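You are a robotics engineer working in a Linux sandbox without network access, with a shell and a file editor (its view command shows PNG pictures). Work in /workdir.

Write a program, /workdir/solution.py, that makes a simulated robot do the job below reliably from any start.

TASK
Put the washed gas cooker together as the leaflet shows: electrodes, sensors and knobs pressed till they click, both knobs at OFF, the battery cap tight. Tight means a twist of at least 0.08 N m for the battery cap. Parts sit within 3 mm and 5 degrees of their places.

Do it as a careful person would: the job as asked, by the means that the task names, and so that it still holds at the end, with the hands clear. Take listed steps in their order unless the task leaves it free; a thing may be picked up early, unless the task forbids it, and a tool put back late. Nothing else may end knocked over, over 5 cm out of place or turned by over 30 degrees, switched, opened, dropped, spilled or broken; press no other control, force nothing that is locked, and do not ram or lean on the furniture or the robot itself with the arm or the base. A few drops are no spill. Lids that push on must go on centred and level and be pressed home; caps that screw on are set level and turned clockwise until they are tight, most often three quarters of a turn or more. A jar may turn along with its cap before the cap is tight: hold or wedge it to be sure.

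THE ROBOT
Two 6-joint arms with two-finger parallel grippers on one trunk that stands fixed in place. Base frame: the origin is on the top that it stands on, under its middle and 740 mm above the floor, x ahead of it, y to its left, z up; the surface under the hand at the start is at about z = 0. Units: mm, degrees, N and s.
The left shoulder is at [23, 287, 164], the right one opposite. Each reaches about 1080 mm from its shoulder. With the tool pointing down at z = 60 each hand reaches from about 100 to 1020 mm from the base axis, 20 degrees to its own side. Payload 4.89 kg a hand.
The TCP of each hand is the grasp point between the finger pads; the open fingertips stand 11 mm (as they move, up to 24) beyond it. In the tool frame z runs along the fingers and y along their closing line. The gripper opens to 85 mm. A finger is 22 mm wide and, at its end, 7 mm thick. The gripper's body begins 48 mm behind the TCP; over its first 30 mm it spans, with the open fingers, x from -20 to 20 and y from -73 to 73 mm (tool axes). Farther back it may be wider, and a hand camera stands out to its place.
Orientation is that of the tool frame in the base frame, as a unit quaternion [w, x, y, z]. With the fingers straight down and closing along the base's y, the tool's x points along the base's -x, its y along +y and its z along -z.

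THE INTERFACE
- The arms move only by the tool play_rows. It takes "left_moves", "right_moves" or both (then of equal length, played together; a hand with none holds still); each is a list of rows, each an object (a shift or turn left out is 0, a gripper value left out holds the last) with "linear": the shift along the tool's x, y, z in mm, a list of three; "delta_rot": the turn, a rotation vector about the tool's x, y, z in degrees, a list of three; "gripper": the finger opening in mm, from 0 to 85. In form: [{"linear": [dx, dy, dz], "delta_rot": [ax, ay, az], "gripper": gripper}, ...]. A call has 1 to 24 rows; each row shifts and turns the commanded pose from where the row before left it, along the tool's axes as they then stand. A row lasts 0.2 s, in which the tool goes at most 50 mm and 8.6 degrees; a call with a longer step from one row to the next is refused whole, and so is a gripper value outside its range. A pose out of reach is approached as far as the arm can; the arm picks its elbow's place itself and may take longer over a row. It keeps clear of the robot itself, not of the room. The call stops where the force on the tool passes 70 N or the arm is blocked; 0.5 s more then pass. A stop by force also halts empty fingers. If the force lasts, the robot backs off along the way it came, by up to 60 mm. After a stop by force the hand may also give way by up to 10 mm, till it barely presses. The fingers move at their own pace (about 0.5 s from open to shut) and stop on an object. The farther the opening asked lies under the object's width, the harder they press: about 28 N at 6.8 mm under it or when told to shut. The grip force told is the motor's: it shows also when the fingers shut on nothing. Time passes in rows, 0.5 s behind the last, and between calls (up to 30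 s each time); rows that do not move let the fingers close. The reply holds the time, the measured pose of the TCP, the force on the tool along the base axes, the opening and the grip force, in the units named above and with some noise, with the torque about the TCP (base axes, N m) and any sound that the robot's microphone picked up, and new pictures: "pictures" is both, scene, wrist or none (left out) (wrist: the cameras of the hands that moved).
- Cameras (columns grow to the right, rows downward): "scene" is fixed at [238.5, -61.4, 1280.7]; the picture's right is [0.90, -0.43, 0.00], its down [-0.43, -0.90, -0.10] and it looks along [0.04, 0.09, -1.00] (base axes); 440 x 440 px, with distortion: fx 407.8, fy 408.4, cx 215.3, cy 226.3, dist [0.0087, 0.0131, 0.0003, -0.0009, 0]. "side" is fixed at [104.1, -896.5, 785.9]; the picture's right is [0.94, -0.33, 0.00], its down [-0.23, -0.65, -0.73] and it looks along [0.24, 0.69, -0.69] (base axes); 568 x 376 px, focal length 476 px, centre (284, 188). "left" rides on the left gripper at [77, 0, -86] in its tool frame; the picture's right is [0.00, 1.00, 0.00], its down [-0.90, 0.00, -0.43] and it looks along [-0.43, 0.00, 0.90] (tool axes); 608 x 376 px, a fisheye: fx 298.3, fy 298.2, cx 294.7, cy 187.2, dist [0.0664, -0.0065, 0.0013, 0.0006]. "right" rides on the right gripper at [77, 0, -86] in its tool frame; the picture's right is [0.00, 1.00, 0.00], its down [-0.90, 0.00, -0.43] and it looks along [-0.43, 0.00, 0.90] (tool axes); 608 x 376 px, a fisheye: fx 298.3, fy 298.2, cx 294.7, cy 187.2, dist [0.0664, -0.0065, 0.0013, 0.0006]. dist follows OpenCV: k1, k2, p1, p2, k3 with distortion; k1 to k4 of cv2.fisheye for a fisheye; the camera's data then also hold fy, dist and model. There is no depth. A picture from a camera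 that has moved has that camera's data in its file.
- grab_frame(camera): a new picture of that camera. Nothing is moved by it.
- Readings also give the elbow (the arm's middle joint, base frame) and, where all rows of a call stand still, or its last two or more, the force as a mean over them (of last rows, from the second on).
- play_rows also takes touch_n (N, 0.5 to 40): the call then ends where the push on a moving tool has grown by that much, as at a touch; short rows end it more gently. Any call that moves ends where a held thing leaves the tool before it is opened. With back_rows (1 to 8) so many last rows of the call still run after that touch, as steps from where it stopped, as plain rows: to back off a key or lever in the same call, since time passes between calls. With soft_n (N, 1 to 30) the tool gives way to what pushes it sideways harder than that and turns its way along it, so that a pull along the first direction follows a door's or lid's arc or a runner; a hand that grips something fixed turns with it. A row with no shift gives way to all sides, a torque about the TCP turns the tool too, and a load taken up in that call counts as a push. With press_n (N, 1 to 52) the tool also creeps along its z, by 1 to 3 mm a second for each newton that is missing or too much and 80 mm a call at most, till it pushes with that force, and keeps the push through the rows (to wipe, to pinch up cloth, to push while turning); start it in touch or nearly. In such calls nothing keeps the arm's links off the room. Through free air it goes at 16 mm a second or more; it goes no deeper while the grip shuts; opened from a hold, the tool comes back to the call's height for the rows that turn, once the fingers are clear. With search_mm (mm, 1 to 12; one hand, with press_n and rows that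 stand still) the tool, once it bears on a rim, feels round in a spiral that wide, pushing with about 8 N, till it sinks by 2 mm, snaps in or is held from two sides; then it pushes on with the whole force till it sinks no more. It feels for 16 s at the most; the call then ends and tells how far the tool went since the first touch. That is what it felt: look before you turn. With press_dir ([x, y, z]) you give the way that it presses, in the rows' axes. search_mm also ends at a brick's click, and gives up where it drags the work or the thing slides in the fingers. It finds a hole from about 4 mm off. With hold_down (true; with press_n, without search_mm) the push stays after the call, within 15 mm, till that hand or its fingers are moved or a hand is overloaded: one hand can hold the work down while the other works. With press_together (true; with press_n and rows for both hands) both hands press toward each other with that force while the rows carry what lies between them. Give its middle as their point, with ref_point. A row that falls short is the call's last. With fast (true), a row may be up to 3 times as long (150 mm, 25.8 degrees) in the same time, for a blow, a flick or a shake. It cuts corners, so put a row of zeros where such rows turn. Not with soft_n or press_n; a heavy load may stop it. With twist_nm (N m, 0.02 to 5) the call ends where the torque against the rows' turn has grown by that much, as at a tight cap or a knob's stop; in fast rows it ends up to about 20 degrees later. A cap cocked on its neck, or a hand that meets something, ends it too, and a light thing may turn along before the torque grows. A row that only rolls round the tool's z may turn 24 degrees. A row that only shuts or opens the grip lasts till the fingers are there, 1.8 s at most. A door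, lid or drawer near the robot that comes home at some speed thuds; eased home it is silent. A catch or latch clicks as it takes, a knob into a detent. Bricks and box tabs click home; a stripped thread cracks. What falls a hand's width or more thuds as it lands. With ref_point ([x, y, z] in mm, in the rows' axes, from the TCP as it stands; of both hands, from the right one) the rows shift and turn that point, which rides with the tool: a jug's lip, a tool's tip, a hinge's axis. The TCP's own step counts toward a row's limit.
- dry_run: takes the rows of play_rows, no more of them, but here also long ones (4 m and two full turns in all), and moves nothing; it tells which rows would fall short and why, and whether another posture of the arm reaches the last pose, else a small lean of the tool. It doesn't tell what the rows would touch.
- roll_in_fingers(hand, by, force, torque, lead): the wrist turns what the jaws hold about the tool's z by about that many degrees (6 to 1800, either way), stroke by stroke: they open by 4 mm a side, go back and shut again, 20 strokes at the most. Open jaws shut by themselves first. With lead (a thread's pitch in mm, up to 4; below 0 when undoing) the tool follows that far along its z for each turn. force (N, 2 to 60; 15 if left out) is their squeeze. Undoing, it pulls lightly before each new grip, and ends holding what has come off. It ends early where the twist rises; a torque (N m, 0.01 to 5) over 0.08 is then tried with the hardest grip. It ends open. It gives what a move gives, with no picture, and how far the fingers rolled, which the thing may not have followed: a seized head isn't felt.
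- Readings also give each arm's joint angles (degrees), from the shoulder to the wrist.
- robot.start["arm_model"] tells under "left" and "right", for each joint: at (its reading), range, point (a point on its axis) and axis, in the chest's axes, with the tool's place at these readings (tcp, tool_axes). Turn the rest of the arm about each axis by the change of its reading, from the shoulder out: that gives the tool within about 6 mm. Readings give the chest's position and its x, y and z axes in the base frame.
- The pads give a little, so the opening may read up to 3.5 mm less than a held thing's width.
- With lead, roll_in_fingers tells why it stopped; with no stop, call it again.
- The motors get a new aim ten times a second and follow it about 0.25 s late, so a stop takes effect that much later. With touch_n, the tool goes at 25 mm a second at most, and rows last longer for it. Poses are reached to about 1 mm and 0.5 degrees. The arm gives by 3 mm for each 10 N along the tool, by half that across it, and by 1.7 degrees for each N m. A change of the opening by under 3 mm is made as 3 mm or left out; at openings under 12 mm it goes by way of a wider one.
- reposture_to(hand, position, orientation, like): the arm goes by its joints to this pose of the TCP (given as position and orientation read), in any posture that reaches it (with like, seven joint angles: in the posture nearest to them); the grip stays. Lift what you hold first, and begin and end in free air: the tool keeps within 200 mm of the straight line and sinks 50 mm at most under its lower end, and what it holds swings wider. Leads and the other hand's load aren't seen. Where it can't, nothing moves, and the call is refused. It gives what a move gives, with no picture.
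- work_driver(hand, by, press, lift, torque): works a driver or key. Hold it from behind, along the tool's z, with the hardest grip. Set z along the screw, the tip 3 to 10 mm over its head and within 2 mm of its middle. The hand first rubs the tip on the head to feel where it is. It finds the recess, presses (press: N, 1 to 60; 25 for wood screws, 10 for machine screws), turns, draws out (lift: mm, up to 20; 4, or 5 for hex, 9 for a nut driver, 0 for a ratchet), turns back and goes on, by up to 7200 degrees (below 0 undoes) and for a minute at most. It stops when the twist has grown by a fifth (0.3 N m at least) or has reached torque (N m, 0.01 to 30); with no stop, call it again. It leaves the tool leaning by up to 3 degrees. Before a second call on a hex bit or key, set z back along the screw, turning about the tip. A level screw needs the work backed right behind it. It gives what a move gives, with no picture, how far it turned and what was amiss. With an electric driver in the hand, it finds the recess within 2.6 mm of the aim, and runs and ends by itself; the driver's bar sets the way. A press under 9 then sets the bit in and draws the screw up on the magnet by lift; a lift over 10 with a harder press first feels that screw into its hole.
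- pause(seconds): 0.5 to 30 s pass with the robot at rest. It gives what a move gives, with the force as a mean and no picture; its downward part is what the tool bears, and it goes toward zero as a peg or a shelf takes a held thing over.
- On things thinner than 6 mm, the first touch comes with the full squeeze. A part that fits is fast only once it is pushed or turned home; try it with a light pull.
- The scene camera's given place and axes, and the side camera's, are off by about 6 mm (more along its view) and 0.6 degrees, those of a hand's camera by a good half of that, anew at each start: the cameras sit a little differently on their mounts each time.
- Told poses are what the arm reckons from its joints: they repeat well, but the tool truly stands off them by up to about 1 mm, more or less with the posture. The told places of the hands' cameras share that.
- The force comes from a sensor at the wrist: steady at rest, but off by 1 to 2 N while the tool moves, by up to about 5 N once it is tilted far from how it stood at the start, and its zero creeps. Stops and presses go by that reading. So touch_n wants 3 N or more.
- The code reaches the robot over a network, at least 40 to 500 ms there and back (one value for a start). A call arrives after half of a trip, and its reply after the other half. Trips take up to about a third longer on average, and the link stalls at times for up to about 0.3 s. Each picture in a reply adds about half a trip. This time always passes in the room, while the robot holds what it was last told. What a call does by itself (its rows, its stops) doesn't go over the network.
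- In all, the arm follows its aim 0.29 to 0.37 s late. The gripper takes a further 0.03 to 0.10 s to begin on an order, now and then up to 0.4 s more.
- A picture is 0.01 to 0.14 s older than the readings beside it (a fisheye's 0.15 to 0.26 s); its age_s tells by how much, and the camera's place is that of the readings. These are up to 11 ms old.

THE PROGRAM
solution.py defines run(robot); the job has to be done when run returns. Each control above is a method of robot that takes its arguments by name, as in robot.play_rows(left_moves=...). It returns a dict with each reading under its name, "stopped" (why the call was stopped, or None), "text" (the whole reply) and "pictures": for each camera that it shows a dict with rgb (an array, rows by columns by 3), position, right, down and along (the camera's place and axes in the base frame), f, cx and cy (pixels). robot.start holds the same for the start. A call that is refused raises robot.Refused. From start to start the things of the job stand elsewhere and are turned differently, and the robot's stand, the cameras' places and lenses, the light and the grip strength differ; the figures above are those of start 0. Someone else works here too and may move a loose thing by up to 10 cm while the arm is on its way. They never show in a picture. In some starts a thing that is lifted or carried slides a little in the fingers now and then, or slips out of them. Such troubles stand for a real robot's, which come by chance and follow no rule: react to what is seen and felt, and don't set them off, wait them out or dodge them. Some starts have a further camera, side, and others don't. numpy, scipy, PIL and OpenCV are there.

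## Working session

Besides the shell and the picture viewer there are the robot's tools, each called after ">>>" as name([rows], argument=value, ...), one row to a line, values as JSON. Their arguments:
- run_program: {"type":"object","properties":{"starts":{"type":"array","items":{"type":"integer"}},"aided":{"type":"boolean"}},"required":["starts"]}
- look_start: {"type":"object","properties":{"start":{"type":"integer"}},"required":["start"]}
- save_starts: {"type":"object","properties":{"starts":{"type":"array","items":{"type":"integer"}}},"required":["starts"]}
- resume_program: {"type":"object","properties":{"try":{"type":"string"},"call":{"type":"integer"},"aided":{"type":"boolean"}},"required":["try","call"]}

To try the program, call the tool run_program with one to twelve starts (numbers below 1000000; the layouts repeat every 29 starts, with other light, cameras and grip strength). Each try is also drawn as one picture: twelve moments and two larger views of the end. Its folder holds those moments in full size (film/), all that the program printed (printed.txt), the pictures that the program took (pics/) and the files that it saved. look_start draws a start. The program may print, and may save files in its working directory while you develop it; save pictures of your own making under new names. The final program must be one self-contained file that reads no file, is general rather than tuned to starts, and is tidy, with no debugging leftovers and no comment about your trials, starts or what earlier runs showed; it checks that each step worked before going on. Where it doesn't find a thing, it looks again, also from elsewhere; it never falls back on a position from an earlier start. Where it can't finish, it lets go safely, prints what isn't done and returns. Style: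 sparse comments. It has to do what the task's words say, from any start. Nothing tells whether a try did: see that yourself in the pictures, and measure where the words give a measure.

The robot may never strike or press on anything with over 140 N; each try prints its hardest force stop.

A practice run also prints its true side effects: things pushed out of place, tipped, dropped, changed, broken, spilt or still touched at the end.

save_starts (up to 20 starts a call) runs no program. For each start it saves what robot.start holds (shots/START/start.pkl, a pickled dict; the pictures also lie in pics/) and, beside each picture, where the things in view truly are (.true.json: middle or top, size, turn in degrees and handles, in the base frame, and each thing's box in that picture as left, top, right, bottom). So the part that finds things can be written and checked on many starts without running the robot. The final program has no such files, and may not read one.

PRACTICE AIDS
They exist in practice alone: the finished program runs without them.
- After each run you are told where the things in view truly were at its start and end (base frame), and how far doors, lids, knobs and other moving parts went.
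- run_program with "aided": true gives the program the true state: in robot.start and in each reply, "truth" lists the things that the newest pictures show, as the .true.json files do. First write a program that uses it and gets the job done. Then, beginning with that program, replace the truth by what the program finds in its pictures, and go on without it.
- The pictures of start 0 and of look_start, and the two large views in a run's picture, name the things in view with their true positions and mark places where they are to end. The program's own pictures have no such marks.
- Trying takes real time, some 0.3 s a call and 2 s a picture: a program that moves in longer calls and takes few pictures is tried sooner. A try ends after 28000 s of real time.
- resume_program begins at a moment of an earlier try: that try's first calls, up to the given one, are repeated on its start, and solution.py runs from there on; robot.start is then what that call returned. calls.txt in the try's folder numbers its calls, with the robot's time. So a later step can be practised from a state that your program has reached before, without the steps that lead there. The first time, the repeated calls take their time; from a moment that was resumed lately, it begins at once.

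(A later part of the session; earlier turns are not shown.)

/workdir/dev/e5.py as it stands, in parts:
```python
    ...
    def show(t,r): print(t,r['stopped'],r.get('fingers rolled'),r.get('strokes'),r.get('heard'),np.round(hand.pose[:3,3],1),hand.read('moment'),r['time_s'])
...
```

>>> run_program(starts=[1,2,3,4,5,6])

```text
start 1: the program ran to its end; ended at 826 s after 275 calls; force stops 0; side effects: none; picture: runs/016_start1/film.png
truly, at the start (base frame, mm): gas cooker body middle [441.0, 10.0, 43.0], turned -86.0 degrees; large spill ring middle [372.0, 371.0, 8.0], turned 163.0 degrees; large burner head middle [179.0, -376.0, 10.0], turned 129.0 degrees; large flame ring middle [531.0, 527.0, 6.0], turned 67.0 degrees; large burner cap middle [403.0, -496.0, 7.0], turned -134.0 degrees; pan support middle [599.0, 359.0, 30.0], turned -97.0 degrees; knob bezel middle [24.0, 176.0, 4.0], turned 126.0 degrees; small spill ring middle [362.0, -357.0, 8.0], turned -79.0 degrees; small burner head middle [223.0, 441.0, 10.0], turned -81.0 degrees; small flame ring middle [256.0, -495.0, 6.0], turned -99.0 degrees; small burner cap middle [222.0, 505.0, 7.0], turned 89.0 degrees; pan support middle [584.0, -336.0, 30.0], turned 109.0 degrees; knob bezel middle [35.0, -140.0, 4.0], turned -132.0 degrees; ignition battery middle [139.0, -19.0, 25.0], turned -154.0 degrees; white spark electrode middle [241.0, 143.0, 5.0], turned -99.0 degrees; copper flame sensor middle [177.0, -10.0, 5.0], turned -131.0 degrees
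truly, at the end (base frame, mm): gas cooker body middle [441.0, 10.0, 43.0], turned -86.0 degrees; large spill ring middle [464.0, 114.0, 70.0], turned 62.0 degrees; large burner head middle [464.0, 115.0, 78.0], turned -76.0 degrees; large flame ring middle [464.0, 115.0, 89.0], turned -49.0 degrees; large burner cap middle [403.0, -496.0, 7.0], turned -134.0 degrees; pan support middle [599.0, 359.0, 30.0], turned -97.0 degrees; knob bezel middle [24.0, 176.0, 4.0], turned 126.0 degrees; small spill ring middle [481.0, -90.0, 70.0], turned 16.0 degrees; small burner head middle [479.0, -91.0, 78.0], turned 149.0 degrees; small flame ring middle [256.0, -495.0, 6.0], turned -99.0 degrees; small burner cap middle [222.0, 505.0, 7.0], turned 89.0 degrees; pan support middle [584.0, -336.0, 30.0], turned 109.0 degrees; knob bezel middle [35.0, -140.0, 4.0], turned -132.0 degrees; white spark electrode middle [489.0, 144.0, 87.0], turned 34.0 degrees; copper flame sensor middle [493.0, 90.0, 86.0], turned 65.0 degrees; gas knob middle [230.0, 258.0, 12.0], turned -164.0 degrees
3.000e-01] [0.8 0. ] 0.56 1.0 0.15962672519277032 [0.3 0. ] [0.16]
  found small flame ring [ 257. -495.    6.] 0 0.72
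  missing [] 4
small flame ring: it is not where it was
== small flame ring 3 # 246 728.9
  plan direct right [ 257. -495.    6.] 8.0 44 [  38. -144.   11.] 18.2 [480. -90.  82.]
  look [ 2.562e+02 -4.941e+02  2.000e-01] [0.8 0. ] 0.55 1.0 0.16908724472172668 [0.3 0. ] [0.17]
  found small flame ring [ 257. -495.    6.] 0 0.7
  missing [] 3
small flame ring: it is not where it was
== small flame ring 4 # 250 741.8
  plan direct right [ 257. -495.    6.] 8.0 44 [  38. -144.   11.] 18.2 [480. -90.  82.]
  look [ 2.562e+02 -4.939e+02  3.000e-01] [1. 0.] 0.55 1.0 0.16087814257706357 [0.2 0. ] [0.16]
  found small flame ring [ 257. -494.    6.] 0 0.71
  missing [] 3
small flame ring: it is not where it was
== small flame ring 5 # 254 755.5
  plan direct right [ 257. -494.    6.] 8.0 44 [  38. -144.   11.] 18.0 [480. -90.  82.]
  look [ 2.561e+02 -4.938e+02  3.000e-01] [0.9 0. ] 0.54 1.0 0.16789284402760135 [0.3 0. ] [0.17]
  found small flame ring [ 257. -494.    6.] 0 0.73
  missing [] 3
small flame ring: it is not where it was
== small flame ring 6 # 258 768.8
  plan direct right [ 257. -494.    6.] 8.0 44 [  38. -144.   11.] 18.1 [480. -90.  82.]
  look [ 255.9 -493.8    0.5] [1.1 0. ] 0.53 1.0 0.18231872583477068 [0.2 0. ] [0.18]
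  found small flame ring [ 257. -495.    6.] 0 0.69
  missing [] 3
small flame ring: it is not where it was
== small flame ring 7 # 263 784.1
  plan direct right [ 257. -495.    6.] 8.0 44 [  38. -144.   11.] 18.2 [480. -90.  82.]
  look [ 256.1 -494.     0. ] [0.9 0. ] 0.56 1.0 0.2071709987241198 [0.3 0. ] [0.21]
  found small flame ring [ 257. -494.    6.] 0 0.68
  missing [] 3
small flame ring: it is not where it was
== small flame ring 8 # 267 797.6
  plan direct right [ 257. -494.    6.] 8.0 44 [  38. -144.   11.] 18.1 [480. -90.  82.]
  look [ 2.564e+02 -4.941e+02  4.000e-01] [0.5 0. ] 0.55 1.0 0.1970884740697048 [0.2 0. ] [0.2]
  found small flame ring [ 257. -495.    6.] 0 0.74
  missing [] 3
small flame ring: it is not where it was
== small flame ring 9 # 271 811.5
  plan direct right [ 257. -495.    6.] 8.0 44 [  38. -144.   11.] 18.1 [480. -90.  82.]
  look [ 256.1 -493.9    0.6] [0.8 0. ] 0.55 1.0 0.1647773977027481 [0.3 0. ] [0.16]
  found small flame ring [ 256. -495.    6.] 0 0.74
  missing [] 3
small flame ring: it is not where it was
Not done: the small flame ring could not be fitted
END 275 825.6

start 2: the program ran to its end; ended at 191 s after 46 calls; force stops 0; side effects: gc leaflet is still touched; picture: runs/016_start2/film.png
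truly, at the start (base frame, mm): gas cooker body middle [457.0, 194.0, 43.0], turned -88.0 degrees; large spill ring middle [207.0, 515.0, 8.0], turned -172.0 degrees; large burner head middle [404.0, -369.0, 10.0], turned -92.0 degrees; large flame ring middle [335.0, 664.0, 6.0], turned -38.0 degrees; large burner cap middle [427.0, -223.0, 7.0], turned -4.0 degrees; pan support middle [563.0, 522.0, 30.0], turned -77.0 degrees; knob bezel middle [139.0, 139.0, 4.0], turned 27.0 degrees; small spill ring middle [138.0, -191.0, 8.0], turned -28.0 degrees; small burner head middle [238.0, 733.0, 10.0], turned -121.0 degrees; small flame ring middle [159.0, -56.0, 6.0], turned -105.0 degrees; small burner cap middle [368.0, 541.0, 7.0], turned 46.0 degrees; pan support middle [580.0, -131.0, 30.0], turned -97.0 degrees; knob bezel middle [264.0, -310.0, 4.0], turned 175.0 degrees; ignition battery middle [219.0, 318.0, 25.0], turned -161.0 degrees; white spark electrode middle [180.0, 297.0, 5.0], turned 78.0 degrees; copper flame sensor middle [141.0, 247.0, 5.0], turned -8.0 degrees
truly, at the end (base frame, mm): gas cooker body middle [457.0, 194.0, 43.0], turned -88.0 degrees; large spill ring middle [207.0, 515.0, 8.0], turned -172.0 degrees; large burner head middle [404.0, -369.0, 10.0], turned -92.0 degrees; large flame ring middle [335.0, 664.0, 6.0], turned -38.0 degrees; large burner cap middle [427.0, -223.0, 7.0], turned -4.0 degrees; pan support middle [563.0, 522.0, 30.0], turned -77.0 degrees; knob bezel middle [139.0, 139.0, 4.0], turned 27.0 degrees; small spill ring middle [138.0, -191.0, 8.0], turned -28.0 degrees; small burner head middle [238.0, 733.0, 10.0], turned -121.0 degrees; small flame ring middle [159.0, -56.0, 6.0], turned -105.0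 degrees; small burner cap middle [368.0, 541.0, 7.0], turned 46.0 degrees; pan support middle [580.0, -131.0, 30.0], turned -97.0 degrees; knob bezel middle [264.0, -310.0, 4.0], turned 175.0 degrees; ignition battery middle [219.0, 318.0, 25.0], turned -161.0 degrees; white spark electrode middle [180.0, 297.0, 5.0], turned 78.0 degrees; copper flame sensor middle [141.0, 247.0, 5.0], turned -8.0 degrees
nob bezel [140. 140.   4.] 0 0.48
  found gas knob [215. 384.  12.] 0 0.76
  found gas knob [ 347. -131.   12.] 0 0.84
  found battery cap [258. -72.  12.] 0 0.91
  found battery [220. 319.  25.] 0 0.69
  found flame sensor [217.  59.   5.] 88 0.7
  found flame sensor [141. 248.   4.] 171 0.7
  found spark electrode [181. 298.   4.] -101 0.61
  found spark electrode [210. 178.   4.] -136 0.63
  missing [] 20
== flame sensor 0 # 33 131.2
  plan direct right [217.  59.   5.] 0.0 9 [113. 108. -30.] 26.6 [514. 271.  68.]
  look [214.9  42.4   4.5] [1.2 1.8] 0.91 1.0 0.9002266657107956 [0. 0.] [0.9  0.76]
   #37 play_rows {'touch_n': 3} stopped in row 15 (right hand): the force on the tool changed by as much as was asked; the commanded pose now  
  at [0.1 0.5 0.4] [ 1.3 -1.4  5. ]
  shut [0.1 0.5 0.4] [ 1.4 -1.3  4.4] 8.9
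  lifted [ 1.2 -1.3  4.2] 8.9
  in hand [-1.7  0.6 -0.3] [-0. -0.  0.] 0.74 0.51 wide [-1.8  0.3  0.1] [ 0.2 -1.1  0.8] 0.89 8.9
  cooker [ 0.1 -0.1  0.3] [ 0.03  0.07 -0.02] 0.75 0.39
   #43 play_rows {'touch_n': 4} stopped in row 6 (right hand): the force on the tool changed by as much as was asked; the commanded pose now l 
  down [-0.3 -0.1  4.5] [-2.1  5.3 -4. ]
   #44 play_rows {'press_n': 20, 'press_dir': [-0.8662482066714822, 0.0026592285635964052, 0.4996068183500777]} None {'the right wrist leant on something, up to 7 N': '', 'heard': 'snap'}
  pressed [ 0.8 -0.7 -6.1] [-6.5 -3.1 15.5] 8.9 [None, 'snap']
   #45 play_rows {} None {'the right wrist leant on something, up to 4 N': ''}
   #46 play_rows {'pictures': 'wrist'} None {'the right wrist leant on something, up to 4 N': ''}
  cooker [0.2 0.4 0.2] [0.04 0.09 0.08] 0.73 0.57
  seated [-0.6  1.1  1.4] [ 2.5  2.1 -0. ] 0.62 1.0
== flame sensor 0 # 46 191.2
flame sensor: there is no room to grip it
== flame sensor 1 # 46 191.2
flame sensor: there is no room to grip it
== flame sensor 2 # 46 191.2
flame sensor: there is no room to grip it
== flame sensor 3 # 46 191.2
flame sensor: there is no room to grip it
== flame sensor 4 # 46 191.2
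flame sensor: there is no room to grip it
== flame sensor 5 # 46 191.2
flame sensor: there is no room to grip it
== flame sensor 6 # 46 191.2
flame sensor: there is no room to grip it
== flame sensor 7 # 46 191.2
flame sensor: there is no room to grip it
== flame sensor 8 # 46 191.2
flame sensor: there is no room to grip it
== flame sensor 9 # 46 191.2
flame sensor: there is no room to grip it
Not done: the flame sensor could not be fitted
END 46 191.2

start 3: the program ran to its end; ended at 937 s after 327 calls; force stops 0; side effects: none; picture: runs/016_start3/film.png
truly, at the start (base frame, mm): gas cooker body middle [440.0, 4.0, 43.0], turned -88.0 degrees; large spill ring middle [329.0, 339.0, 8.0], turned -142.0 degrees; large burner head middle [230.0, -309.0, 10.0], turned 61.0 degrees; large flame ring middle [325.0, 509.0, 6.0], turned 129.0 degrees; large burner cap middle [501.0, -509.0, 7.0], turned -86.0 degrees; pan support middle [537.0, 342.0, 30.0], turned -73.0 degrees; knob bezel middle [93.0, 145.0, 4.0], turned 70.0 degrees; small spill ring middle [362.0, -300.0, 8.0], turned -80.0 degrees; small burner head middle [81.0, 277.0, 10.0], turned -139.0 degrees; small flame ring middle [68.0, -260.0, 6.0], turned -154.0 degrees; small burner cap middle [415.0, 543.0, 7.0], turned 58.0 degrees; pan support middle [617.0, -341.0, 30.0], turned -109.0 degrees; knob bezel middle [357.0, -424.0, 4.0], turned 160.0 degrees; ignition battery middle [174.0, 149.0, 25.0], turned 44.0 degrees; white spark electrode middle [118.0, 8.0, 5.0], turned 15.0 degrees; copper flame sensor middle [178.0, 19.0, 5.0], turned -97.0 degrees
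truly, at the end (base frame, mm): gas cooker body middle [440.0, 4.0, 43.0], turned -88.0 degrees; large spill ring middle [468.0, 108.0, 70.0], turned 99.0 degrees; large burner head middle [467.0, 107.0, 78.0], turned 48.0 degrees; large flame ring middle [467.0, 107.0, 89.0], turned 86.0 degrees; large burner cap middle [467.0, 108.0, 96.0], turned -24.0 degrees; pan support middle [475.0, -98.0, 92.0], turned -88.0 degrees; knob bezel middle [352.0, -102.0, 66.0], turned -33.0 degrees; small spill ring middle [475.0, -98.0, 70.0], turned -94.0 degrees; small burner head middle [474.0, -99.0, 78.0], turned 103.0 degrees; small flame ring middle [474.0, -98.0, 89.0], turned 133.0 degrees; small burner cap middle [475.0, -98.0, 96.0], turned 0.0 degrees; pan support middle [468.0, 107.0, 92.0], turned -88.0 degrees; knob bezel middle [344.0, 104.0, 66.0], turned -127.0 degrees; ignition battery middle [348.0, 1.0, 57.0], turned 31.0 degrees; white spark electrode middle [495.0, -75.0, 87.0], turned 73.0 degrees; copper flame sensor middle [484.0, 76.0, 78.0], turned 154.0 degrees
 0.59 1.0 0.5848055783591898 [0.1 0. ] [0.58]
  knob line -121.7335361564839 0.9932845922616812
  at [-0.   0.8 -0. ] [ 0.3 -1.   1. ]
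  shut [-0.1  0.9 -0.1] [ 0.8 -1.   0.5] 37.9
  lifted [ 0.2 -0.2  0. ] 37.9
  in hand [ 0.2  0.3 -0. ] [0. 0. 0.] 0.32 0.49 wide [1.7 1.1 4.4] [-0.8 -1.9 -0. ] 0.73 37.2
  knob line in hand [ 3.41066011e-18 -8.26832846e-18  4.68672571e+00] 0.6530501292302058
  cooker [ 0.  -0.1 -0.3] [-0.03 -0.02  0.07] 0.69 0.14
   #309 play_rows {'touch_n': 4} stopped in row 7 (right hand): the force on the tool changed by as much as was asked; the commanded pose now l 
  down [-0.2  0.1  7. ] [ 0.2 -0.5  1.8]
   #310 play_rows {'press_n': 20, 'press_dir': [-0.0028476345422272383, 0.003449980288685705, 0.9999899942567034]} None {'heard': 'snap'}
  pressed [-0.7  0.1  5.8] [-4.8 -3.5 16.4] 37.2 [None, 'snap']
  cooker [-0.  -0.1 -0.5] [-0.04 -0.01  0.02] 0.76 0.17
  seated [ 0.2 -1.8  2.8] [ 0.1  2.3 -4. ] 0.84 1.0
== battery cap 0 # 312 812.4
  plan direct right [ 243. -170.   12.] 0.0 28 [-47. 174.   0.] 13.4 [349.   0.  61.]
  look [ 241.9 -169.9   -0. ] [1.3 0. ] 0.9 1.0 0.7921120450619977 [0.1 0. ] [0.79]
  at [ 0.4 -0.8 -0.3] [ 0.2 -0.4  0.3]
  shut [ 0.5 -0.7 -0.3] [ 0.3 -0.3  0.1] 28.1
  lifted [ 0.6 -0.3  0.3] 28.1
  in hand [ 0.3 -0.1 -0.5] [-0.  0. -0.] 0.75 0.41 wide [-0.4 -0.2 -0.6] [-0.2  2.   0. ] 0.86 28.1
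  cooker [-0.   0.  -0.8] [0.01 0.   0.06] 0.73 0.09
   #321 play_rows {'touch_n': 4} stopped in row 5 (right hand): the force on the tool changed by as much as was asked; the commanded pose now l 
  down [-0.4  0.2  6.6] [ 0.3 -1.6  0.9]
  pressed [-0.4  0.2  6.6] [-0.3 -1.8  3.2] 28.1 [None, None]
   #323 roll_in_fingers {'hand': 'right', 'by': 720, 'force': 15, 'torque': 0.18, 'lead': 1.5} None {'fingers rolled': 720.0, 'strokes': 6}
  rolled [-0.6 -0.1  3.8] 720.0 None
   #324 roll_in_fingers {'hand': 'right', 'by': 720, 'force': 15, 'torque': 0.18, 'lead': 1.5} the twist at the wrist rose to the torque asked for {'fingers rolled': 366.0, 'strokes': 5}
  rolled [-0.4  0.1  2.8] 366.0 the twist at the wrist rose to the torque asked for
   #325 roll_in_fingers {'hand': 'right', 'by': 720, 'force': 15, 'torque': 0.18, 'lead': 1.5} the twist at the wrist rose to the torque asked for {'fingers rolled': 1.0, 'strokes': 2}
  rolled [-0.4  0.1  3. ] 1.0 the twist at the wrist rose to the torque asked for
  cooker [-0.  -0.   0.1] [-0.01 -0.    0.06] 0.81 0.14
  seated [-0.4 -0.2  1.5] [ 0.1 -0.6 -0. ] 0.92 1.0
END 327 937.2

start 4: the program ran to its end; ended at 1022 s after 374 calls; force stops 0; side effects: none; picture: runs/016_start4/film.png
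truly, at the start (base frame, mm): gas cooker body middle [445.0, 8.0, 43.0], turned -89.0 degrees; large spill ring middle [337.0, 326.0, 8.0], turned -92.0 degrees; large burner head middle [386.0, -500.0, 10.0], turned 110.0 degrees; large flame ring middle [692.0, 282.0, 6.0], turned -177.0 degrees; large burner cap middle [601.0, -515.0, 7.0], turned -72.0 degrees; pan support middle [532.0, 442.0, 30.0], turned 75.0 degrees; knob bezel middle [202.0, 420.0, 4.0], turned -119.0 degrees; small spill ring middle [354.0, -343.0, 8.0], turned -9.0 degrees; small burner head middle [120.0, 264.0, 10.0], turned 124.0 degrees; small flame ring middle [190.0, -435.0, 6.0], turned -143.0 degrees; small burner cap middle [363.0, 440.0, 7.0], turned 167.0 degrees; pan support middle [586.0, -344.0, 30.0], turned -160.0 degrees; knob bezel middle [90.0, -255.0, 4.0], turned -110.0 degrees; ignition battery middle [185.0, -149.0, 25.0], turned 68.0 degrees; white spark electrode middle [212.0, 111.0, 5.0], turned -149.0 degrees; copper flame sensor middle [227.0, -169.0, 5.0], turned -21.0 degrees
truly, at the end (base frame, mm): gas cooker body middle [445.0, 8.0, 43.0], turned -89.0 degrees; large spill ring middle [472.0, 112.0, 70.0], turned 149.0 degrees; large burner head middle [473.0, 111.0, 78.0], turned -174.0 degrees; large flame ring middle [473.0, 111.0, 89.0], turned -176.0 degrees; large burner cap middle [474.0, 111.0, 96.0], turned 5.0 degrees; pan support middle [478.0, -94.0, 92.0], turned 91.0 degrees; knob bezel middle [351.0, 108.0, 66.0], turned 62.0 degrees; small spill ring middle [478.0, -94.0, 70.0], turned -173.0 degrees; small burner head middle [479.0, -94.0, 78.0], turned -175.0 degrees; small flame ring middle [479.0, -94.0, 89.0], turned -124.0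 degrees; small burner cap middle [478.0, -95.0, 96.0], turned 94.0 degrees; pan support middle [474.0, 111.0, 92.0], turned -179.0 degrees; knob bezel middle [356.0, -97.0, 66.0], turned 27.0 degrees; ignition battery middle [353.0, 5.0, 57.0], turned 70.0 degrees; white spark electrode middle [500.0, -72.0, 86.0], turned 76.0 degrees; copper flame sensor middle [501.0, 85.0, 89.0], turned -50.0 degrees
 1.0 0.47120408155166854 [0.3 0. ] [0.47]
  knob line -40.02967763449641 0.9918664051936223
  at [-0.6  0.4 -0.2] [ 0.  -0.1  0. ]
  shut [-0.6  0.4 -0.2] [ 0.2 -0.4  0. ] 39.3
  lifted [ 0.4  0.2 -1. ] 39.3
  in hand [ 0.3  0.4 -0.6] [ 0.  0. -0.] 0.72 0.59 wide [ 0.3  0.5 -1.1] [ 0.1  0.9 -0. ] 0.74 39.3
  knob line in hand [-1.50885703e-16  9.12110567e-20 -1.48065658e+00] 0.49182778138380784
  cooker [-0.2  0.3  0.2] [-0.03  0.01  0.01] 0.82 0.11
   #356 play_rows {'touch_n': 4} stopped in row 10 (right hand): the force on the tool changed by as much as was asked; the commanded pose now  
  down [-0.2  0.2  1.6] [ 0.9 -1.   1.3]
   #357 play_rows {'press_n': 20, 'press_dir': [0.20505738845026164, -0.000608407633114187, 0.9787497623407682]} None {'heard': 'snap'}
  pressed [-0.9  0.1  0. ] [-8.  -3.4 19.8] 39.3 [None, 'snap']
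  cooker [-0.3  0.2  0. ] [-0.03  0.01 -0.02] 0.78 0.15
  seated [1.4 0.2 1.2] [0.8 3.3 0.5] 0.75 1.0
== battery cap 0 # 359 895.4
  plan direct right [ 356. -247.   12.] 0.0 28 [-127.  127.    0.] 14.4 [353.   5.  62.]
  look [ 356.9 -246.1   -0. ] [1.2 0. ] 0.85 1.0 0.7611335046147997 [0.1 0. ] [0.76]
  at [-0.2 -0.3 -0.1] [ 0.4 -0.7  0.6]
  shut [-0.2 -0.4 -0.1] [ 0.4 -0.6  0.5] 28.5
  lifted [ 0.1 -0.3 -0.7] 28.5
  in hand [ 0.1  0.7 -0.2] [-0.  0.  0.] 0.71 0.45 wide [-1.2  0.5  0.2] [-0.6  2.7  0. ] 0.79 28.5
  cooker [-0.3  0.4 -1.2] [ 0.02 -0.    0.16] 0.68 0.09
   #368 play_rows {'touch_n': 4} stopped in row 5 (right hand): the force on the tool changed by as much as was asked; the commanded pose now l 
  down [-0.2  0.4  6.6] [0.3 0.2 0.8]
  pressed [-0.2  0.4  6.6] [-2.8  2.   2.8] 28.5 [None, None]
   #370 roll_in_fingers {'hand': 'right', 'by': 720, 'force': 15, 'torque': 0.18, 'lead': 1.5} None {'fingers rolled': 720.0, 'strokes': 6}
  rolled [-0.8 -0.1  3.1] 720.0 None
   #371 roll_in_fingers {'hand': 'right', 'by': 720, 'force': 15, 'torque': 0.18, 'lead': 1.5} the twist at the wrist rose to the torque asked for {'fingers rolled': 342.0, 'strokes': 6}
  rolled [-0.6 -0.2  2.3] 342.0 the twist at the wrist rose to the torque asked for
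   #372 roll_in_fingers {'hand': 'right', 'by': 720, 'force': 15, 'torque': 0.18, 'lead': 1.5} the twist at the wrist rose to the torque asked for {'fingers rolled': 1.0, 'strokes': 2}
  rolled [-0.8 -0.2  2.4] 1.0 the twist at the wrist rose to the torque asked for
  cooker [ 0.1 -0.  -0.2] [ 0.01  0.01 -0.02] 0.75 0.12
  seated [-0.4  0.2  1.4] [ 0.5 -0.2 -0. ] 0.93 1.0
END 374 1022.3

start 5: the program ran to its end; ended at 768 s after 289 calls; force stops 0; side effects: none; picture: runs/016_start5/film.png
truly, at the start (base frame, mm): gas cooker body middle [449.0, 53.0, 43.0], turned -91.0 degrees; large spill ring middle [250.0, 372.0, 8.0], turned -165.0 degrees; large burner head middle [242.0, -464.0, 10.0], turned 88.0 degrees; large flame ring middle [278.0, 508.0, 6.0], turned 84.0 degrees; large burner cap middle [491.0, -426.0, 7.0], turned -102.0 degrees; pan support middle [576.0, 424.0, 30.0], turned 108.0 degrees; knob bezel middle [153.0, 604.0, 4.0], turned 165.0 degrees; small spill ring middle [317.0, -310.0, 8.0], turned -77.0 degrees; small burner head middle [402.0, 542.0, 10.0], turned -105.0 degrees; small flame ring middle [55.0, -237.0, 6.0], turned 73.0 degrees; small burner cap middle [431.0, 358.0, 7.0], turned -92.0 degrees; pan support middle [611.0, -286.0, 30.0], turned 101.0 degrees; knob bezel middle [455.0, -249.0, 4.0], turned -177.0 degrees; ignition battery middle [282.0, 3.0, 25.0], turned -100.0 degrees; white spark electrode middle [168.0, 109.0, 5.0], turned 140.0 degrees; copper flame sensor middle [101.0, 142.0, 5.0], turned -124.0 degrees
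truly, at the end (base frame, mm): gas cooker body middle [449.0, 54.0, 43.0], turned -91.0 degrees; large spill ring middle [483.0, 156.0, 70.0], turned 164.0 degrees; large burner head middle [482.0, 156.0, 78.0], turned -139.0 degrees; large flame ring middle [482.0, 156.0, 89.0], turned 23.0 degrees; large burner cap middle [482.0, 156.0, 96.0], turned -73.0 degrees; pan support middle [479.0, -50.0, 92.0], turned 89.0 degrees; knob bezel middle [355.0, -47.0, 66.0], turned 150.0 degrees; small spill ring middle [479.0, -50.0, 70.0], turned 12.0 degrees; small burner head middle [478.0, -50.0, 78.0], turned -150.0 degrees; small flame ring middle [478.0, -50.0, 89.0], turned -18.0 degrees; small burner cap middle [479.0, -50.0, 96.0], turned -153.0 degrees; pan support middle [482.0, 156.0, 92.0], turned 179.0 degrees; knob bezel middle [360.0, 158.0, 66.0], turned -148.0 degrees; ignition battery middle [282.0, 3.0, 25.0], turned -100.0 degrees; white spark electrode middle [510.0, 182.0, 86.0], turned -173.0 degrees; gas knob middle [266.0, 250.0, 12.0], turned -89.0 degrees
 pressed [ 0.6 -0.2  0.4] [-0.4  1.3  4.4] 6.0 [None, None]
  cooker [-0.   0.8  0. ] [-0.02  0.01 -0.18] 0.66 0.33
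  seated [-0.1 -0.2  0.9] [-0.1 -0.1 -0.5] 0.78 0.88
== knob bezel 0 # 264 713.6
  plan direct left [ 454. -248.    4.] 0.0 53 [ 69. 166.  -0.] 11.9 [359. 158.  62.]
  look [ 4.548e+02 -2.481e+02 -4.000e-01] [0.5 0. ] 0.64 1.0 0.6270889278905947 [0.1 0. ] [0.63]
  at [-0.7 -0.1  0. ] [0.2 0.3 0.3]
  shut [-0.7 -0.2  0. ] [-0.1  0.4  0.4] 52.8
  lifted [ 0.2  0.2 -0.6] 52.8
  in hand [ 0.  1. -1.] [-0. -0.  0.] 0.71 0.78 wide [ 0.1  0.9 -1.1] [-0.5 -0.4  0. ] 0.7 52.8
  cooker [-0.3  0.9  0.2] [-0.01  0.01 -0.31] 0.7 0.17
   #273 play_rows {'touch_n': 4} stopped in row 8 (left hand): the force on the tool changed by as much as was asked; the commanded pose now li 
  down [-0.1 -0.2  1. ] [0.2 0.5 0.9]
  pressed [-0.1 -0.3  0.8] [-0.7  1.2  5. ] 52.8 [None, None]
  cooker [-0.3  1.2  0.1] [-0.03  0.01 -0.3 ] 0.72 0.21
  seated [-0.1 -0.3  0.8] [ 0.2  0.9 -0. ] 0.6 1.0
== knob bezel 0 # 276 738.8
  plan direct left [152. 605.   4.] 5.5 53 [  21. -157.    4.] 15.2 [355. -48.  62.]
  look [ 1.525e+02  6.057e+02 -2.000e-01] [0.6 0. ] 0.46 1.0 0.397014640092564 [0.1 0. ] [0.4]
  at [-0.4  0.4 -0. ] [ 1.4 -0.7  0.4]
  shut [-0.6  0.4  0.4] [ 0.7 -0.7  0.4] 52.8
  lifted [ 1.5 -0.7 -0.6] 52.8
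  in hand [ 0.6  1.  -0.7] [-0. -0. -0.] 0.71 0.87 wide [-1.4  0.9  3.8] [-0.7 -5.7 -0.3] 0.69 52.8
  cooker [ 0.   0.7 -0.3] [ 0.   -0.   -0.27] 0.69 0.13
   #286 play_rows {'touch_n': 4} stopped in row 7 (left hand): the force on the tool changed by as much as was asked; the commanded pose now li 
  down [0.4 0.2 1.4] [ 1.2 -1.1  1.1]
  pressed [0.4 0.2 1.4] [-0.3 -0.3  6.6] 52.8 [None, None]
  cooker [-0.2  0.7 -0.2] [ 0.02  0.01 -0.31] 0.76 0.16
  seated [-0.5  0.4 -0.1] [-0.1  3.3 -0. ] 0.8 1.0
== battery 0 # 289 767.8
battery: there is no room to grip it
== battery 1 # 289 767.8
battery: there is no room to grip it
== battery 2 # 289 767.8
battery: there is no room to grip it
== battery 3 # 289 767.8
battery: there is no room to grip it
== battery 4 # 289 767.8
battery: there is no room to grip it
== battery 5 # 289 767.8
battery: there is no room to grip it
== battery 6 # 289 767.8
battery: there is no room to grip it
== battery 7 # 289 767.8
battery: there is no room to grip it
== battery 8 # 289 767.8
battery: there is no room to grip it
== battery 9 # 289 767.8
battery: there is no room to grip it
Not done: the battery could not be fitted
END 289 767.8

start 6: the program ran to its end; ended at 385 s after 117 calls; force stops 0; side effects: none; picture: runs/016_start6/film.png
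truly, at the start (base frame, mm): gas cooker body middle [446.0, -100.0, 43.0], turned -90.0 degrees; large spill ring middle [117.0, 145.0, 8.0], turned -111.0 degrees; large burner head middle [420.0, -678.0, 10.0], turned -2.0 degrees; large flame ring middle [448.0, 415.0, 6.0], turned -70.0 degrees; large burner cap middle [428.0, -580.0, 7.0], turned 72.0 degrees; pan support middle [568.0, 251.0, 30.0], turned -115.0 degrees; knob bezel middle [290.0, 253.0, 4.0], turned 117.0 degrees; small spill ring middle [235.0, -484.0, 8.0], turned 140.0 degrees; small burner head middle [161.0, 313.0, 10.0], turned 75.0 degrees; small flame ring middle [133.0, -619.0, 6.0], turned -7.0 degrees; small burner cap middle [416.0, 202.0, 7.0], turned 93.0 degrees; pan support middle [615.0, -470.0, 30.0], turned 158.0 degrees; knob bezel middle [393.0, -467.0, 4.0], turned 166.0 degrees; ignition battery middle [192.0, -146.0, 25.0], turned 174.0 degrees; white spark electrode middle [109.0, -68.0, 5.0], turned -65.0 degrees; copper flame sensor middle [95.0, -135.0, 5.0], turned 144.0 degrees
truly, at the end (base frame, mm): gas cooker body middle [446.0, -100.0, 43.0], turned -90.0 degrees; large spill ring middle [117.0, 145.0, 8.0], turned -111.0 degrees; large burner head middle [420.0, -678.0, 10.0], turned -2.0 degrees; large flame ring middle [448.0, 415.0, 6.0], turned -70.0 degrees; large burner cap middle [428.0, -580.0, 7.0], turned 72.0 degrees; pan support middle [568.0, 251.0, 30.0], turned -115.0 degrees; knob bezel middle [290.0, 253.0, 4.0], turned 117.0 degrees; small spill ring middle [235.0, -484.0, 8.0], turned 140.0 degrees; small burner head middle [161.0, 313.0, 10.0], turned 75.0 degrees; small flame ring middle [133.0, -619.0, 6.0], turned -7.0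 degrees; small burner cap middle [416.0, 202.0, 7.0], turned 93.0 degrees; pan support middle [615.0, -470.0, 30.0], turned 158.0 degrees; knob bezel middle [393.0, -467.0, 4.0], turned 166.0 degrees; ignition battery middle [192.0, -146.0, 25.0], turned 174.0 degrees; gas knob middle [254.0, 46.0, 12.0], turned -36.0 degrees; gas knob middle [217.0, -344.0, 12.0], turned 45.0 degrees
0.58 1.0 0.5784415132489957 [0.1 0.4] [0.58 0.47]
   #94 play_rows {'touch_n': 3} stopped in row 14 (left hand): the force on the tool changed by as much as was asked; the commanded pose now l 
  at [0.7 0.5 0.7] [-0.6  0.6  1. ]
  shut [0.7 0.5 0.7] [-0.5  0.6  1. ] 9.3
  lifted [-0.6  0.3  0. ] 9.3
   #100 play_rows {'touch_n': 3} stopped in row 9 (left hand): the force on the tool changed by as much as was asked; the commanded pose now li 
  set down [ 0.2 -0.9  0. ] [-0.2  0.4  1.5] 9.3
== spark electrode 1 # 102 349.4
  plan direct left [150. -80.   4.] 0.0 9 [110. 110. -30.] 24.6 [ 500. -181.   68.]
  look [151.1 -96.3   4.3] [1.2 1.5] 0.5 1.0 0.4801183099336373 [0.  0.3] [0.48 0.44]
   #105 play_rows {'touch_n': 3} stopped in row 15 (left hand): the force on the tool changed by as much as was asked; the commanded pose now l 
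  at [ 1.2  0.  -0. ] [ 0.2 -0.8  0. ]
  shut [ 1.1  0.  -0.1] [ 0.5 -0.5 -0.4] 8.7
  lifted [ 0.7 -0.9 -0.7] 8.7
  in hand [ 0.6 -0.8  0.1] [ 0.  0. -0.] 0.36 0.48 wide [ 0.1 -0.6  0.2] [ 0.4 -3.8 -0.2] 0.37 8.7
  cooker [ 0.5  0.7 -0. ] [-0.05  0.01  0.04] 0.65 0.34
   #113 play_rows {'touch_n': 4} stopped in row 3 (left hand): the force on the tool changed by as much as was asked; the commanded pose now li 
  down [ 0.5  0.4 11.3] [0.1 0.4 2.6]
  pressed [ 1.1  0.3 10.7] [-2.2  3.2 19.2] 8.7 [None, None]
  cooker [ 0.6  0.6 -0.2] [-0.04  0.02  0.  ] 0.66 0.58
  seated [-1.2 -1.   0.5] [-2.2  1.  -0. ] 0.26 1.0
== large spill ring 0 # 116 380.5
  plan direct left [117. 144.   7.] 0 5 [114. -88. -33.] 28.3 [478.   3.  62.]
  look [116.5 144.8  -0.4] [0.8 0. ] 0.69 0.93 0.6346769295536655 [0.3 0. ] [0.63]
large spill ring: it lies otherwise than it seemed to
== large spill ring 1 # 117 384.6
large spill ring: there is no room to grip it
== large spill ring 2 # 117 384.6
large spill ring: there is no room to grip it
== large spill ring 3 # 117 384.6
large spill ring: there is no room to grip it
== large spill ring 4 # 117 384.6
large spill ring: there is no room to grip it
== large spill ring 5 # 117 384.6
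large spill ring: there is no room to grip it
== large spill ring 6 # 117 384.6
large spill ring: there is no room to grip it
== large spill ring 7 # 117 384.6
large spill ring: there is no room to grip it
== large spill ring 8 # 117 384.6
large spill ring: there is no room to grip it
== large spill ring 9 # 117 384.6
large spill ring: there is no room to grip it
Not done: the large spill ring could not be fitted
END 117 384.6
```

```bash
cd /workdir && cat > dev/show.sh <<'E'
#!/bin/bash
# show.sh run [pattern]
f=$(ls -d runs/$1 | head -1); t=$f/debug.txt; [ -f $t ] || t=$f/printed.txt
grep -v "the force on the tool changed\|^  found\|^  shut\|^  lifted" $t | sed 's/  */ /g; s/\[ /[/g; s/ \]/]/g; s/{.press_n[^}]*}//' | cut -c1-170
E
chmod +x dev/show.sh; dev/show.sh 016_start3 | grep -v "^ cooker\|^ at\|^ look" | head -120
```

```text
calibrated left [432.4 3.9 61.4] [-2.76 2.9 -3.37 -0.06 0.13 0.13] 0.68 0.82
calibrated right [431.8 3.1 61.5] [3.85 1.31 -2.1 -0.14 0.12 -0.] 0.71 0.83
 missing [] 21
== flame sensor 0 # 32 130.4
 plan direct left [179. 19. 4.] 3.3 9 [124. 110. -22.] 36.4 [497. 81. 68.]
 in hand [0.7 0.4 0.1] [-0. -0. -0.] 0.48 0.53 wide [3.5 -0.2 0.2] [0.2 -10. 0.3] 0.44 8.9
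 down [0.4 -0.6 12.3] [-2. -0.6 2.3]
 pressed [0.9 -0.4 12.] [-3.8 -0.2 19.5] 8.9 [None, None]
 seated [-1. 0.1 0.6] [0.2 -0.8 -0.] 0.42 1.0
== flame sensor 0 # 47 197.6
 plan shift right [192. -177. 4.] 0.0 9 [29. 178. -0.] 10.4 [486. -357. 4.]
 set down [0.4 -0.2 0.4] [-0.1 -0.8 0.7] 8.9
== flame sensor 1 # 59 228.1
 plan direct right [470. -357. 4.] 3.3 9 [0. 160. -0.] 11.8 [498. -120. 68.]
 in hand [-1. 0.7 -0.1] [-0. -0. 0.] 0.44 0.45 wide [-2.1 0.6 -0.1] [-0.3 2.7 0.5] 0.68 8.9
 down [-0.5 0. 1.9] [-2.5 -3.6 0.7]
 #69 play_rows  None {'heard': 'snap'}
 pressed [-0.8 0.2 0.5] [-6.5 -3.7 20.] 8.9 [None, 'snap']
 seated [0.1 -2. -0.6] [-0.5 1.3 -0.] 0.54 1.0
== spark electrode 0 # 71 255.1
 plan direct left [167. 72. 4.] 3.3 9 [172. 26. -30.] 18.0 [495. 135. 68.]
spark electrode: the right arm was stopped on its way
== spark electrode 1 # 72 259.8
 plan direct left [167. 72. 4.] 3.3 9 [172. 26. -30.] 14.0 [495. 135. 68.]
 in hand [-0.6 0.8 -0.1] [-0. 0. -0.] 0.32 0.52 wide [4.4 -0.1 1.4] [0.2 -10.9 0.5] 0.37 8.9
 down [0.2 -0. 11.2] [-1.4 1.3 0.4]
 #87 play_rows  None {'heard': 'snap'}
 pressed [-0.2 -0.3 3.5] [-8.3 -0.2 19.4] 8.9 [None, 'snap']
 seated [-0.1 -0.1 0.5] [1.1 -0.6 -0.] 0.55 1.0
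== spark electrode 0 # 89 299.4
 plan shift left [120. 8. 4.] 3.0 9 [21. -164. 3.] 8.4 [142. 29. 4.]
 set down [-0.2 -0.1 -0.4] [1.6 -1. 1.7] 8.9
== spark electrode 1 # 100 326.7
 plan direct left [150. 43. 4.] 0.0 9 [139. 80. -37.] 22.2 [497. -76. 68.]
 in hand [-0.1 -0.8 0.] [0. 0. -0.] 0.38 0.47 wide [-0.5 -0.6 -0.1] [0.5 1.9 -0.1] 0.43 8.9
 down [-0.2 0.3 7.6] [-3.6 -2.1 2.9]
 pressed [0.4 0.7 4.7] [-8.4 -2.7 21.5] 8.9 [None, None]
 seated [-1.2 -0.3 0.8] [0.7 0.1 -0.] 0.66 1.0
== large spill ring 0 # 116 361.1
 plan direct left [330. 340. 7.] 0 5 [76. -132. -49.] 25.5 [468. 107. 61.]
 in hand [0.7 -0.1 0.3] [0. 0. -0.] 0.37 0.64 wide [-1.7 0.6 -0.2] [2.5 2.5 0.3] 0.65 4.8
 down [0.5 -0.4 4.4] [2.7 -0.9 -1.]
 pressed [-0.5 -0.3 0.9] [2.8 -2.5 3.8] 4.8 [None, None]
 seated [1.2 1.2 0.2] [-0.6 -1.7 0.] 0.63 0.94
== small spill ring 0 # 129 391.7
 plan direct right [364. -300. 7.] 0 5 [0. 169. 63.] 27.8 [475. -99. 61.]
 in hand [-0. -0.3 0.1] [0. -0. -0.] 0.65 0.65 wide [-1.3 -0.4 -4.3] [1.3 2.1 0.2] 0.61 5.3
 down [0.5 0.5 -0.5] [-0.7 -2.4 2.]
 pressed [0.5 0.4 -0.6] [-1.8 -2. 4.2] 5.3 [None, None]
 seated [0.6 0.5 0.7] [1. -2. 0.] 0.66 0.95
== large burner head 0 # 143 425.3
 plan direct right [232. -308. 10.] 5.5 58 [21. -157. 4.] 19.7 [468. 107. 67.]
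 in hand [0.6 0.4 -0.3] [-0. -0. -0.] 0.69 0.92 wide [1.4 0.5 0.1] [0.2 -2.6 0.1] 0.73 58.3
 down [-0.4 0.3 1.2] [-0.3 -0.3 0.2]
 pressed [-0.4 0.3 1.2] [-1.6 -1.1 5.1] 58.3 [None, None]
 seated [-0.9 -0.1 3.2] [-0.1 1.7 -0.] 0.67 1.0
== small burner head 0 # 156 453.9
 plan direct left [82. 278. 10.] 10.5 44 [-71. -122. -27.] 29.5 [475. -99. 67.]
 in hand [2. -0.1 -0.5] [-0. 0. -0.] 0.7 0.89 wide [2.3 -0.2 -0.9] [-0.1 0.2 -0.2] 0.7 43.7
 down [0.2 -0.3 2.6] [2.5 0. 0.8]
 pressed [0.1 -0.4 2.4] [2. 1. 6.3] 43.7 [None, None]
 seated [0.5 -0.1 0.8] [-0. 0.5 -0.] 0.72 1.0
== large flame ring 0 # 169 487.8
 plan direct left [327. 511. 5.] 0.0 58 [-69. 166. 0.] 10.6 [468. 107. 82.]
 in hand [0.4 1.6 -0.4] [0. -0. -0.] 0.57 0.85 wide [1.5 1.6 -2.7] [0.3 -0.8 -0.] 0.69 58.3
 down [0.5 -0.1 0.6] [1. -0.1 1.4]
 pressed [0.4 -0.2 0.4] [0.4 -0.4 3.7] 58.3 [None, None]
 seated [0.6 -0.2 0.4] [-0.2 -1.1 -0.] 0.61 1.0
== small flame ring 0 # 182 518.6
 plan direct right [69. -260. 5.] 8.0 44 [93. -121. 27.] 21.8 [475. -99. 82.]
 in hand [-0.8 0.6 -0.4] [-0. -0. -0.] 0.47 0.88 wide [3.6 0.5 -7.5] [0. 0.4 0.1] 0.73 44.4
 down [-0.4 0.2 0.8] [0.3 -1.6 0.3]
 pressed [-0.4 0.2 0.7] [-0.6 -2.3 5.9] 44.4 [None, None]
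 seated [0.3 -0.5 3.9] [-2.8 -2.3 -0.] 0.53 1.0
== large burner cap 0 # 195 549.4
 plan direct right [502. -509. 6.] 3.0 58 [85. 147. -9.] 13.5 [468. 107. 87.]
 in hand [-0.4 0.2 0.7] [-0. 0. 0.] 0.66 0.73 wide [-0.4 0.4 0.3] [-0.2 0.8 0.] 0.69 58.3
 down [0. 0.5 0.3] [0.6 -1.1 1.2]
 pressed [-0.5 0.4 0.3] [0.2 -1.3 3.5] 58.3 [None, None]
 seated [-0.5 0.8 0.6] [0.4 0.6 -0.] 0.74 1.0
== small burner cap 0 # 207 576.3
 plan direct right [417. 543. 6.] 8.0 44 [-75. 131. 22.] 17.1 [475. -99. 87.]
 in hand [-0.3 0.7 0.3] [0. 0. -0.] 0.79 0.73 wide [-1.1 0.8 1.6] [0.4 -0.2 -0.5] 0.79 44.9
 down [0.2 0.3 1.] [1.2 -0.7 1.7]
 pressed [0.1 0.5 0.8] [1.2 -0.9 5.9] 44.9 [None, None]
 seated [0.8 0.4 0.7] [-0.1 0.6 -0.] 0.91 1.0
== pan support 0 # 220 604.5
 plan direct right [619. -341. 4.] 0 5 [31. 177. -0.] 7.9 [468. 107. 61.]
 in hand [0.4 0.3 -0.1] [-0. 0. -0.2] 0.79 0.34 wide [0.3 0.2 -0.2] [-0.4 0.2 0.] 0.79 6.0
 down [-0.1 -0. 0.9] [0.5 -0.9 -2.6]
 pressed [-0.1 0.2 0.8] [1.6 -0.1 1.8] 6.0 [None, None]
 seated [-0.2 -0.4 1.1] [0.1 0.1 -0.2] 0.79 0.86
== pan support 0 # 233 632.0
 plan direct right [539. 343. 3.] 0 5 [-26. 178. 0.] 8.8 [475. -99. 61.]
 in hand [0.9 0.4 -0.5] [-0. -0. -0.2] 0.82 0.34 wide [1.1 0.2 -0.5] [-0.4 -0.3 0.] 0.83 6.0
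 down [0.5 0.2 0.7] [-0.2 -0.8 -2.7]
 pressed [0.5 0.3 0.6] [-2. -1.1 1.7] 6.0 [None, None]
 seated [1. 0.3 1.] [-0. -0.2 0.1] 0.8 0.85
== knob bezel 0 # 245 657.8
 plan direct right [358. -424. 4.] 0.0 53 [47. 174. -0.] 11.0 [345. 103. 61.]
 in hand [0.1 -0.2 -0.6] [0. -0. -0.] 0.71 0.81 wide [0.1 -0.2 -0.3] [0.2 -0.7 0.] 0.69 53.3
 down [0. 0. 0.5] [0.8 -0.4 1.1]
 pressed [0. 0. 0.5] [-0.2 -1.3 5.6] 53.3 [None, None]
 seated [-0.4 -0.1 1.8] [0.1 0.2 -0.] 0.74 1.0
== knob bezel 0 # 257 685.1
 plan direct right [93. 146. 4.] 5.5 53 [-156. 65. 30.] 14.4 [352. -103. 61.]
 in hand [-0.8 -0. -0.6] [0. -0. -0.] 0.75 0.77 wide [-1. 0. -0.1] [0.2 -0.9 -0.1] 0.76 53.5
 down [-0.3 -0.1 5.3] [0.7 -1.5 0.6]
 pressed [-0.1 -0.4 1.2] [-3.3 -2.1 3.9] 53.5 [None, None]
 seated [0.3 -0. 0.5] [0. -0.5 -0.] 0.79 1.0
== battery 0 # 269 712.5
 plan direct right [176. 149. 25.] 3.0 14 [-85. 147. 9.] 10.3 [349. 0. 32.]
 in hand [-0.4 0. 0.1] [-0. -0. 0.] 0.65 0.66 wide [-1.7 -0.1 2.1] [-0.7 0.1 0.2] 0.82 13.9
 down [0.4 0.8 0.4] [0. -0.8 1.7]
 pressed [0.4 0.8 0.3] [-0.4 -1.3 5.8] 13.9 [None, None]
 seated [-0.8 -0.3 0.6] [-0.3 0.7 -0.] 0.49 1.0
== gas knob 0 # 281 737.7
 plan direct right [101. -128. 12.] 0.0 38 [-180. 0. 0.] 9.2 [345. 103. 71.]
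 knob line 18.759862952329545 0.9936601932232196
 in hand [-1. 0.3 -0.5] [0. -0. -0.] 0.72 0.59 wide [-1.1 0.3 -1.4] [-0.1 1.4 0.] 0.69 39.6
```

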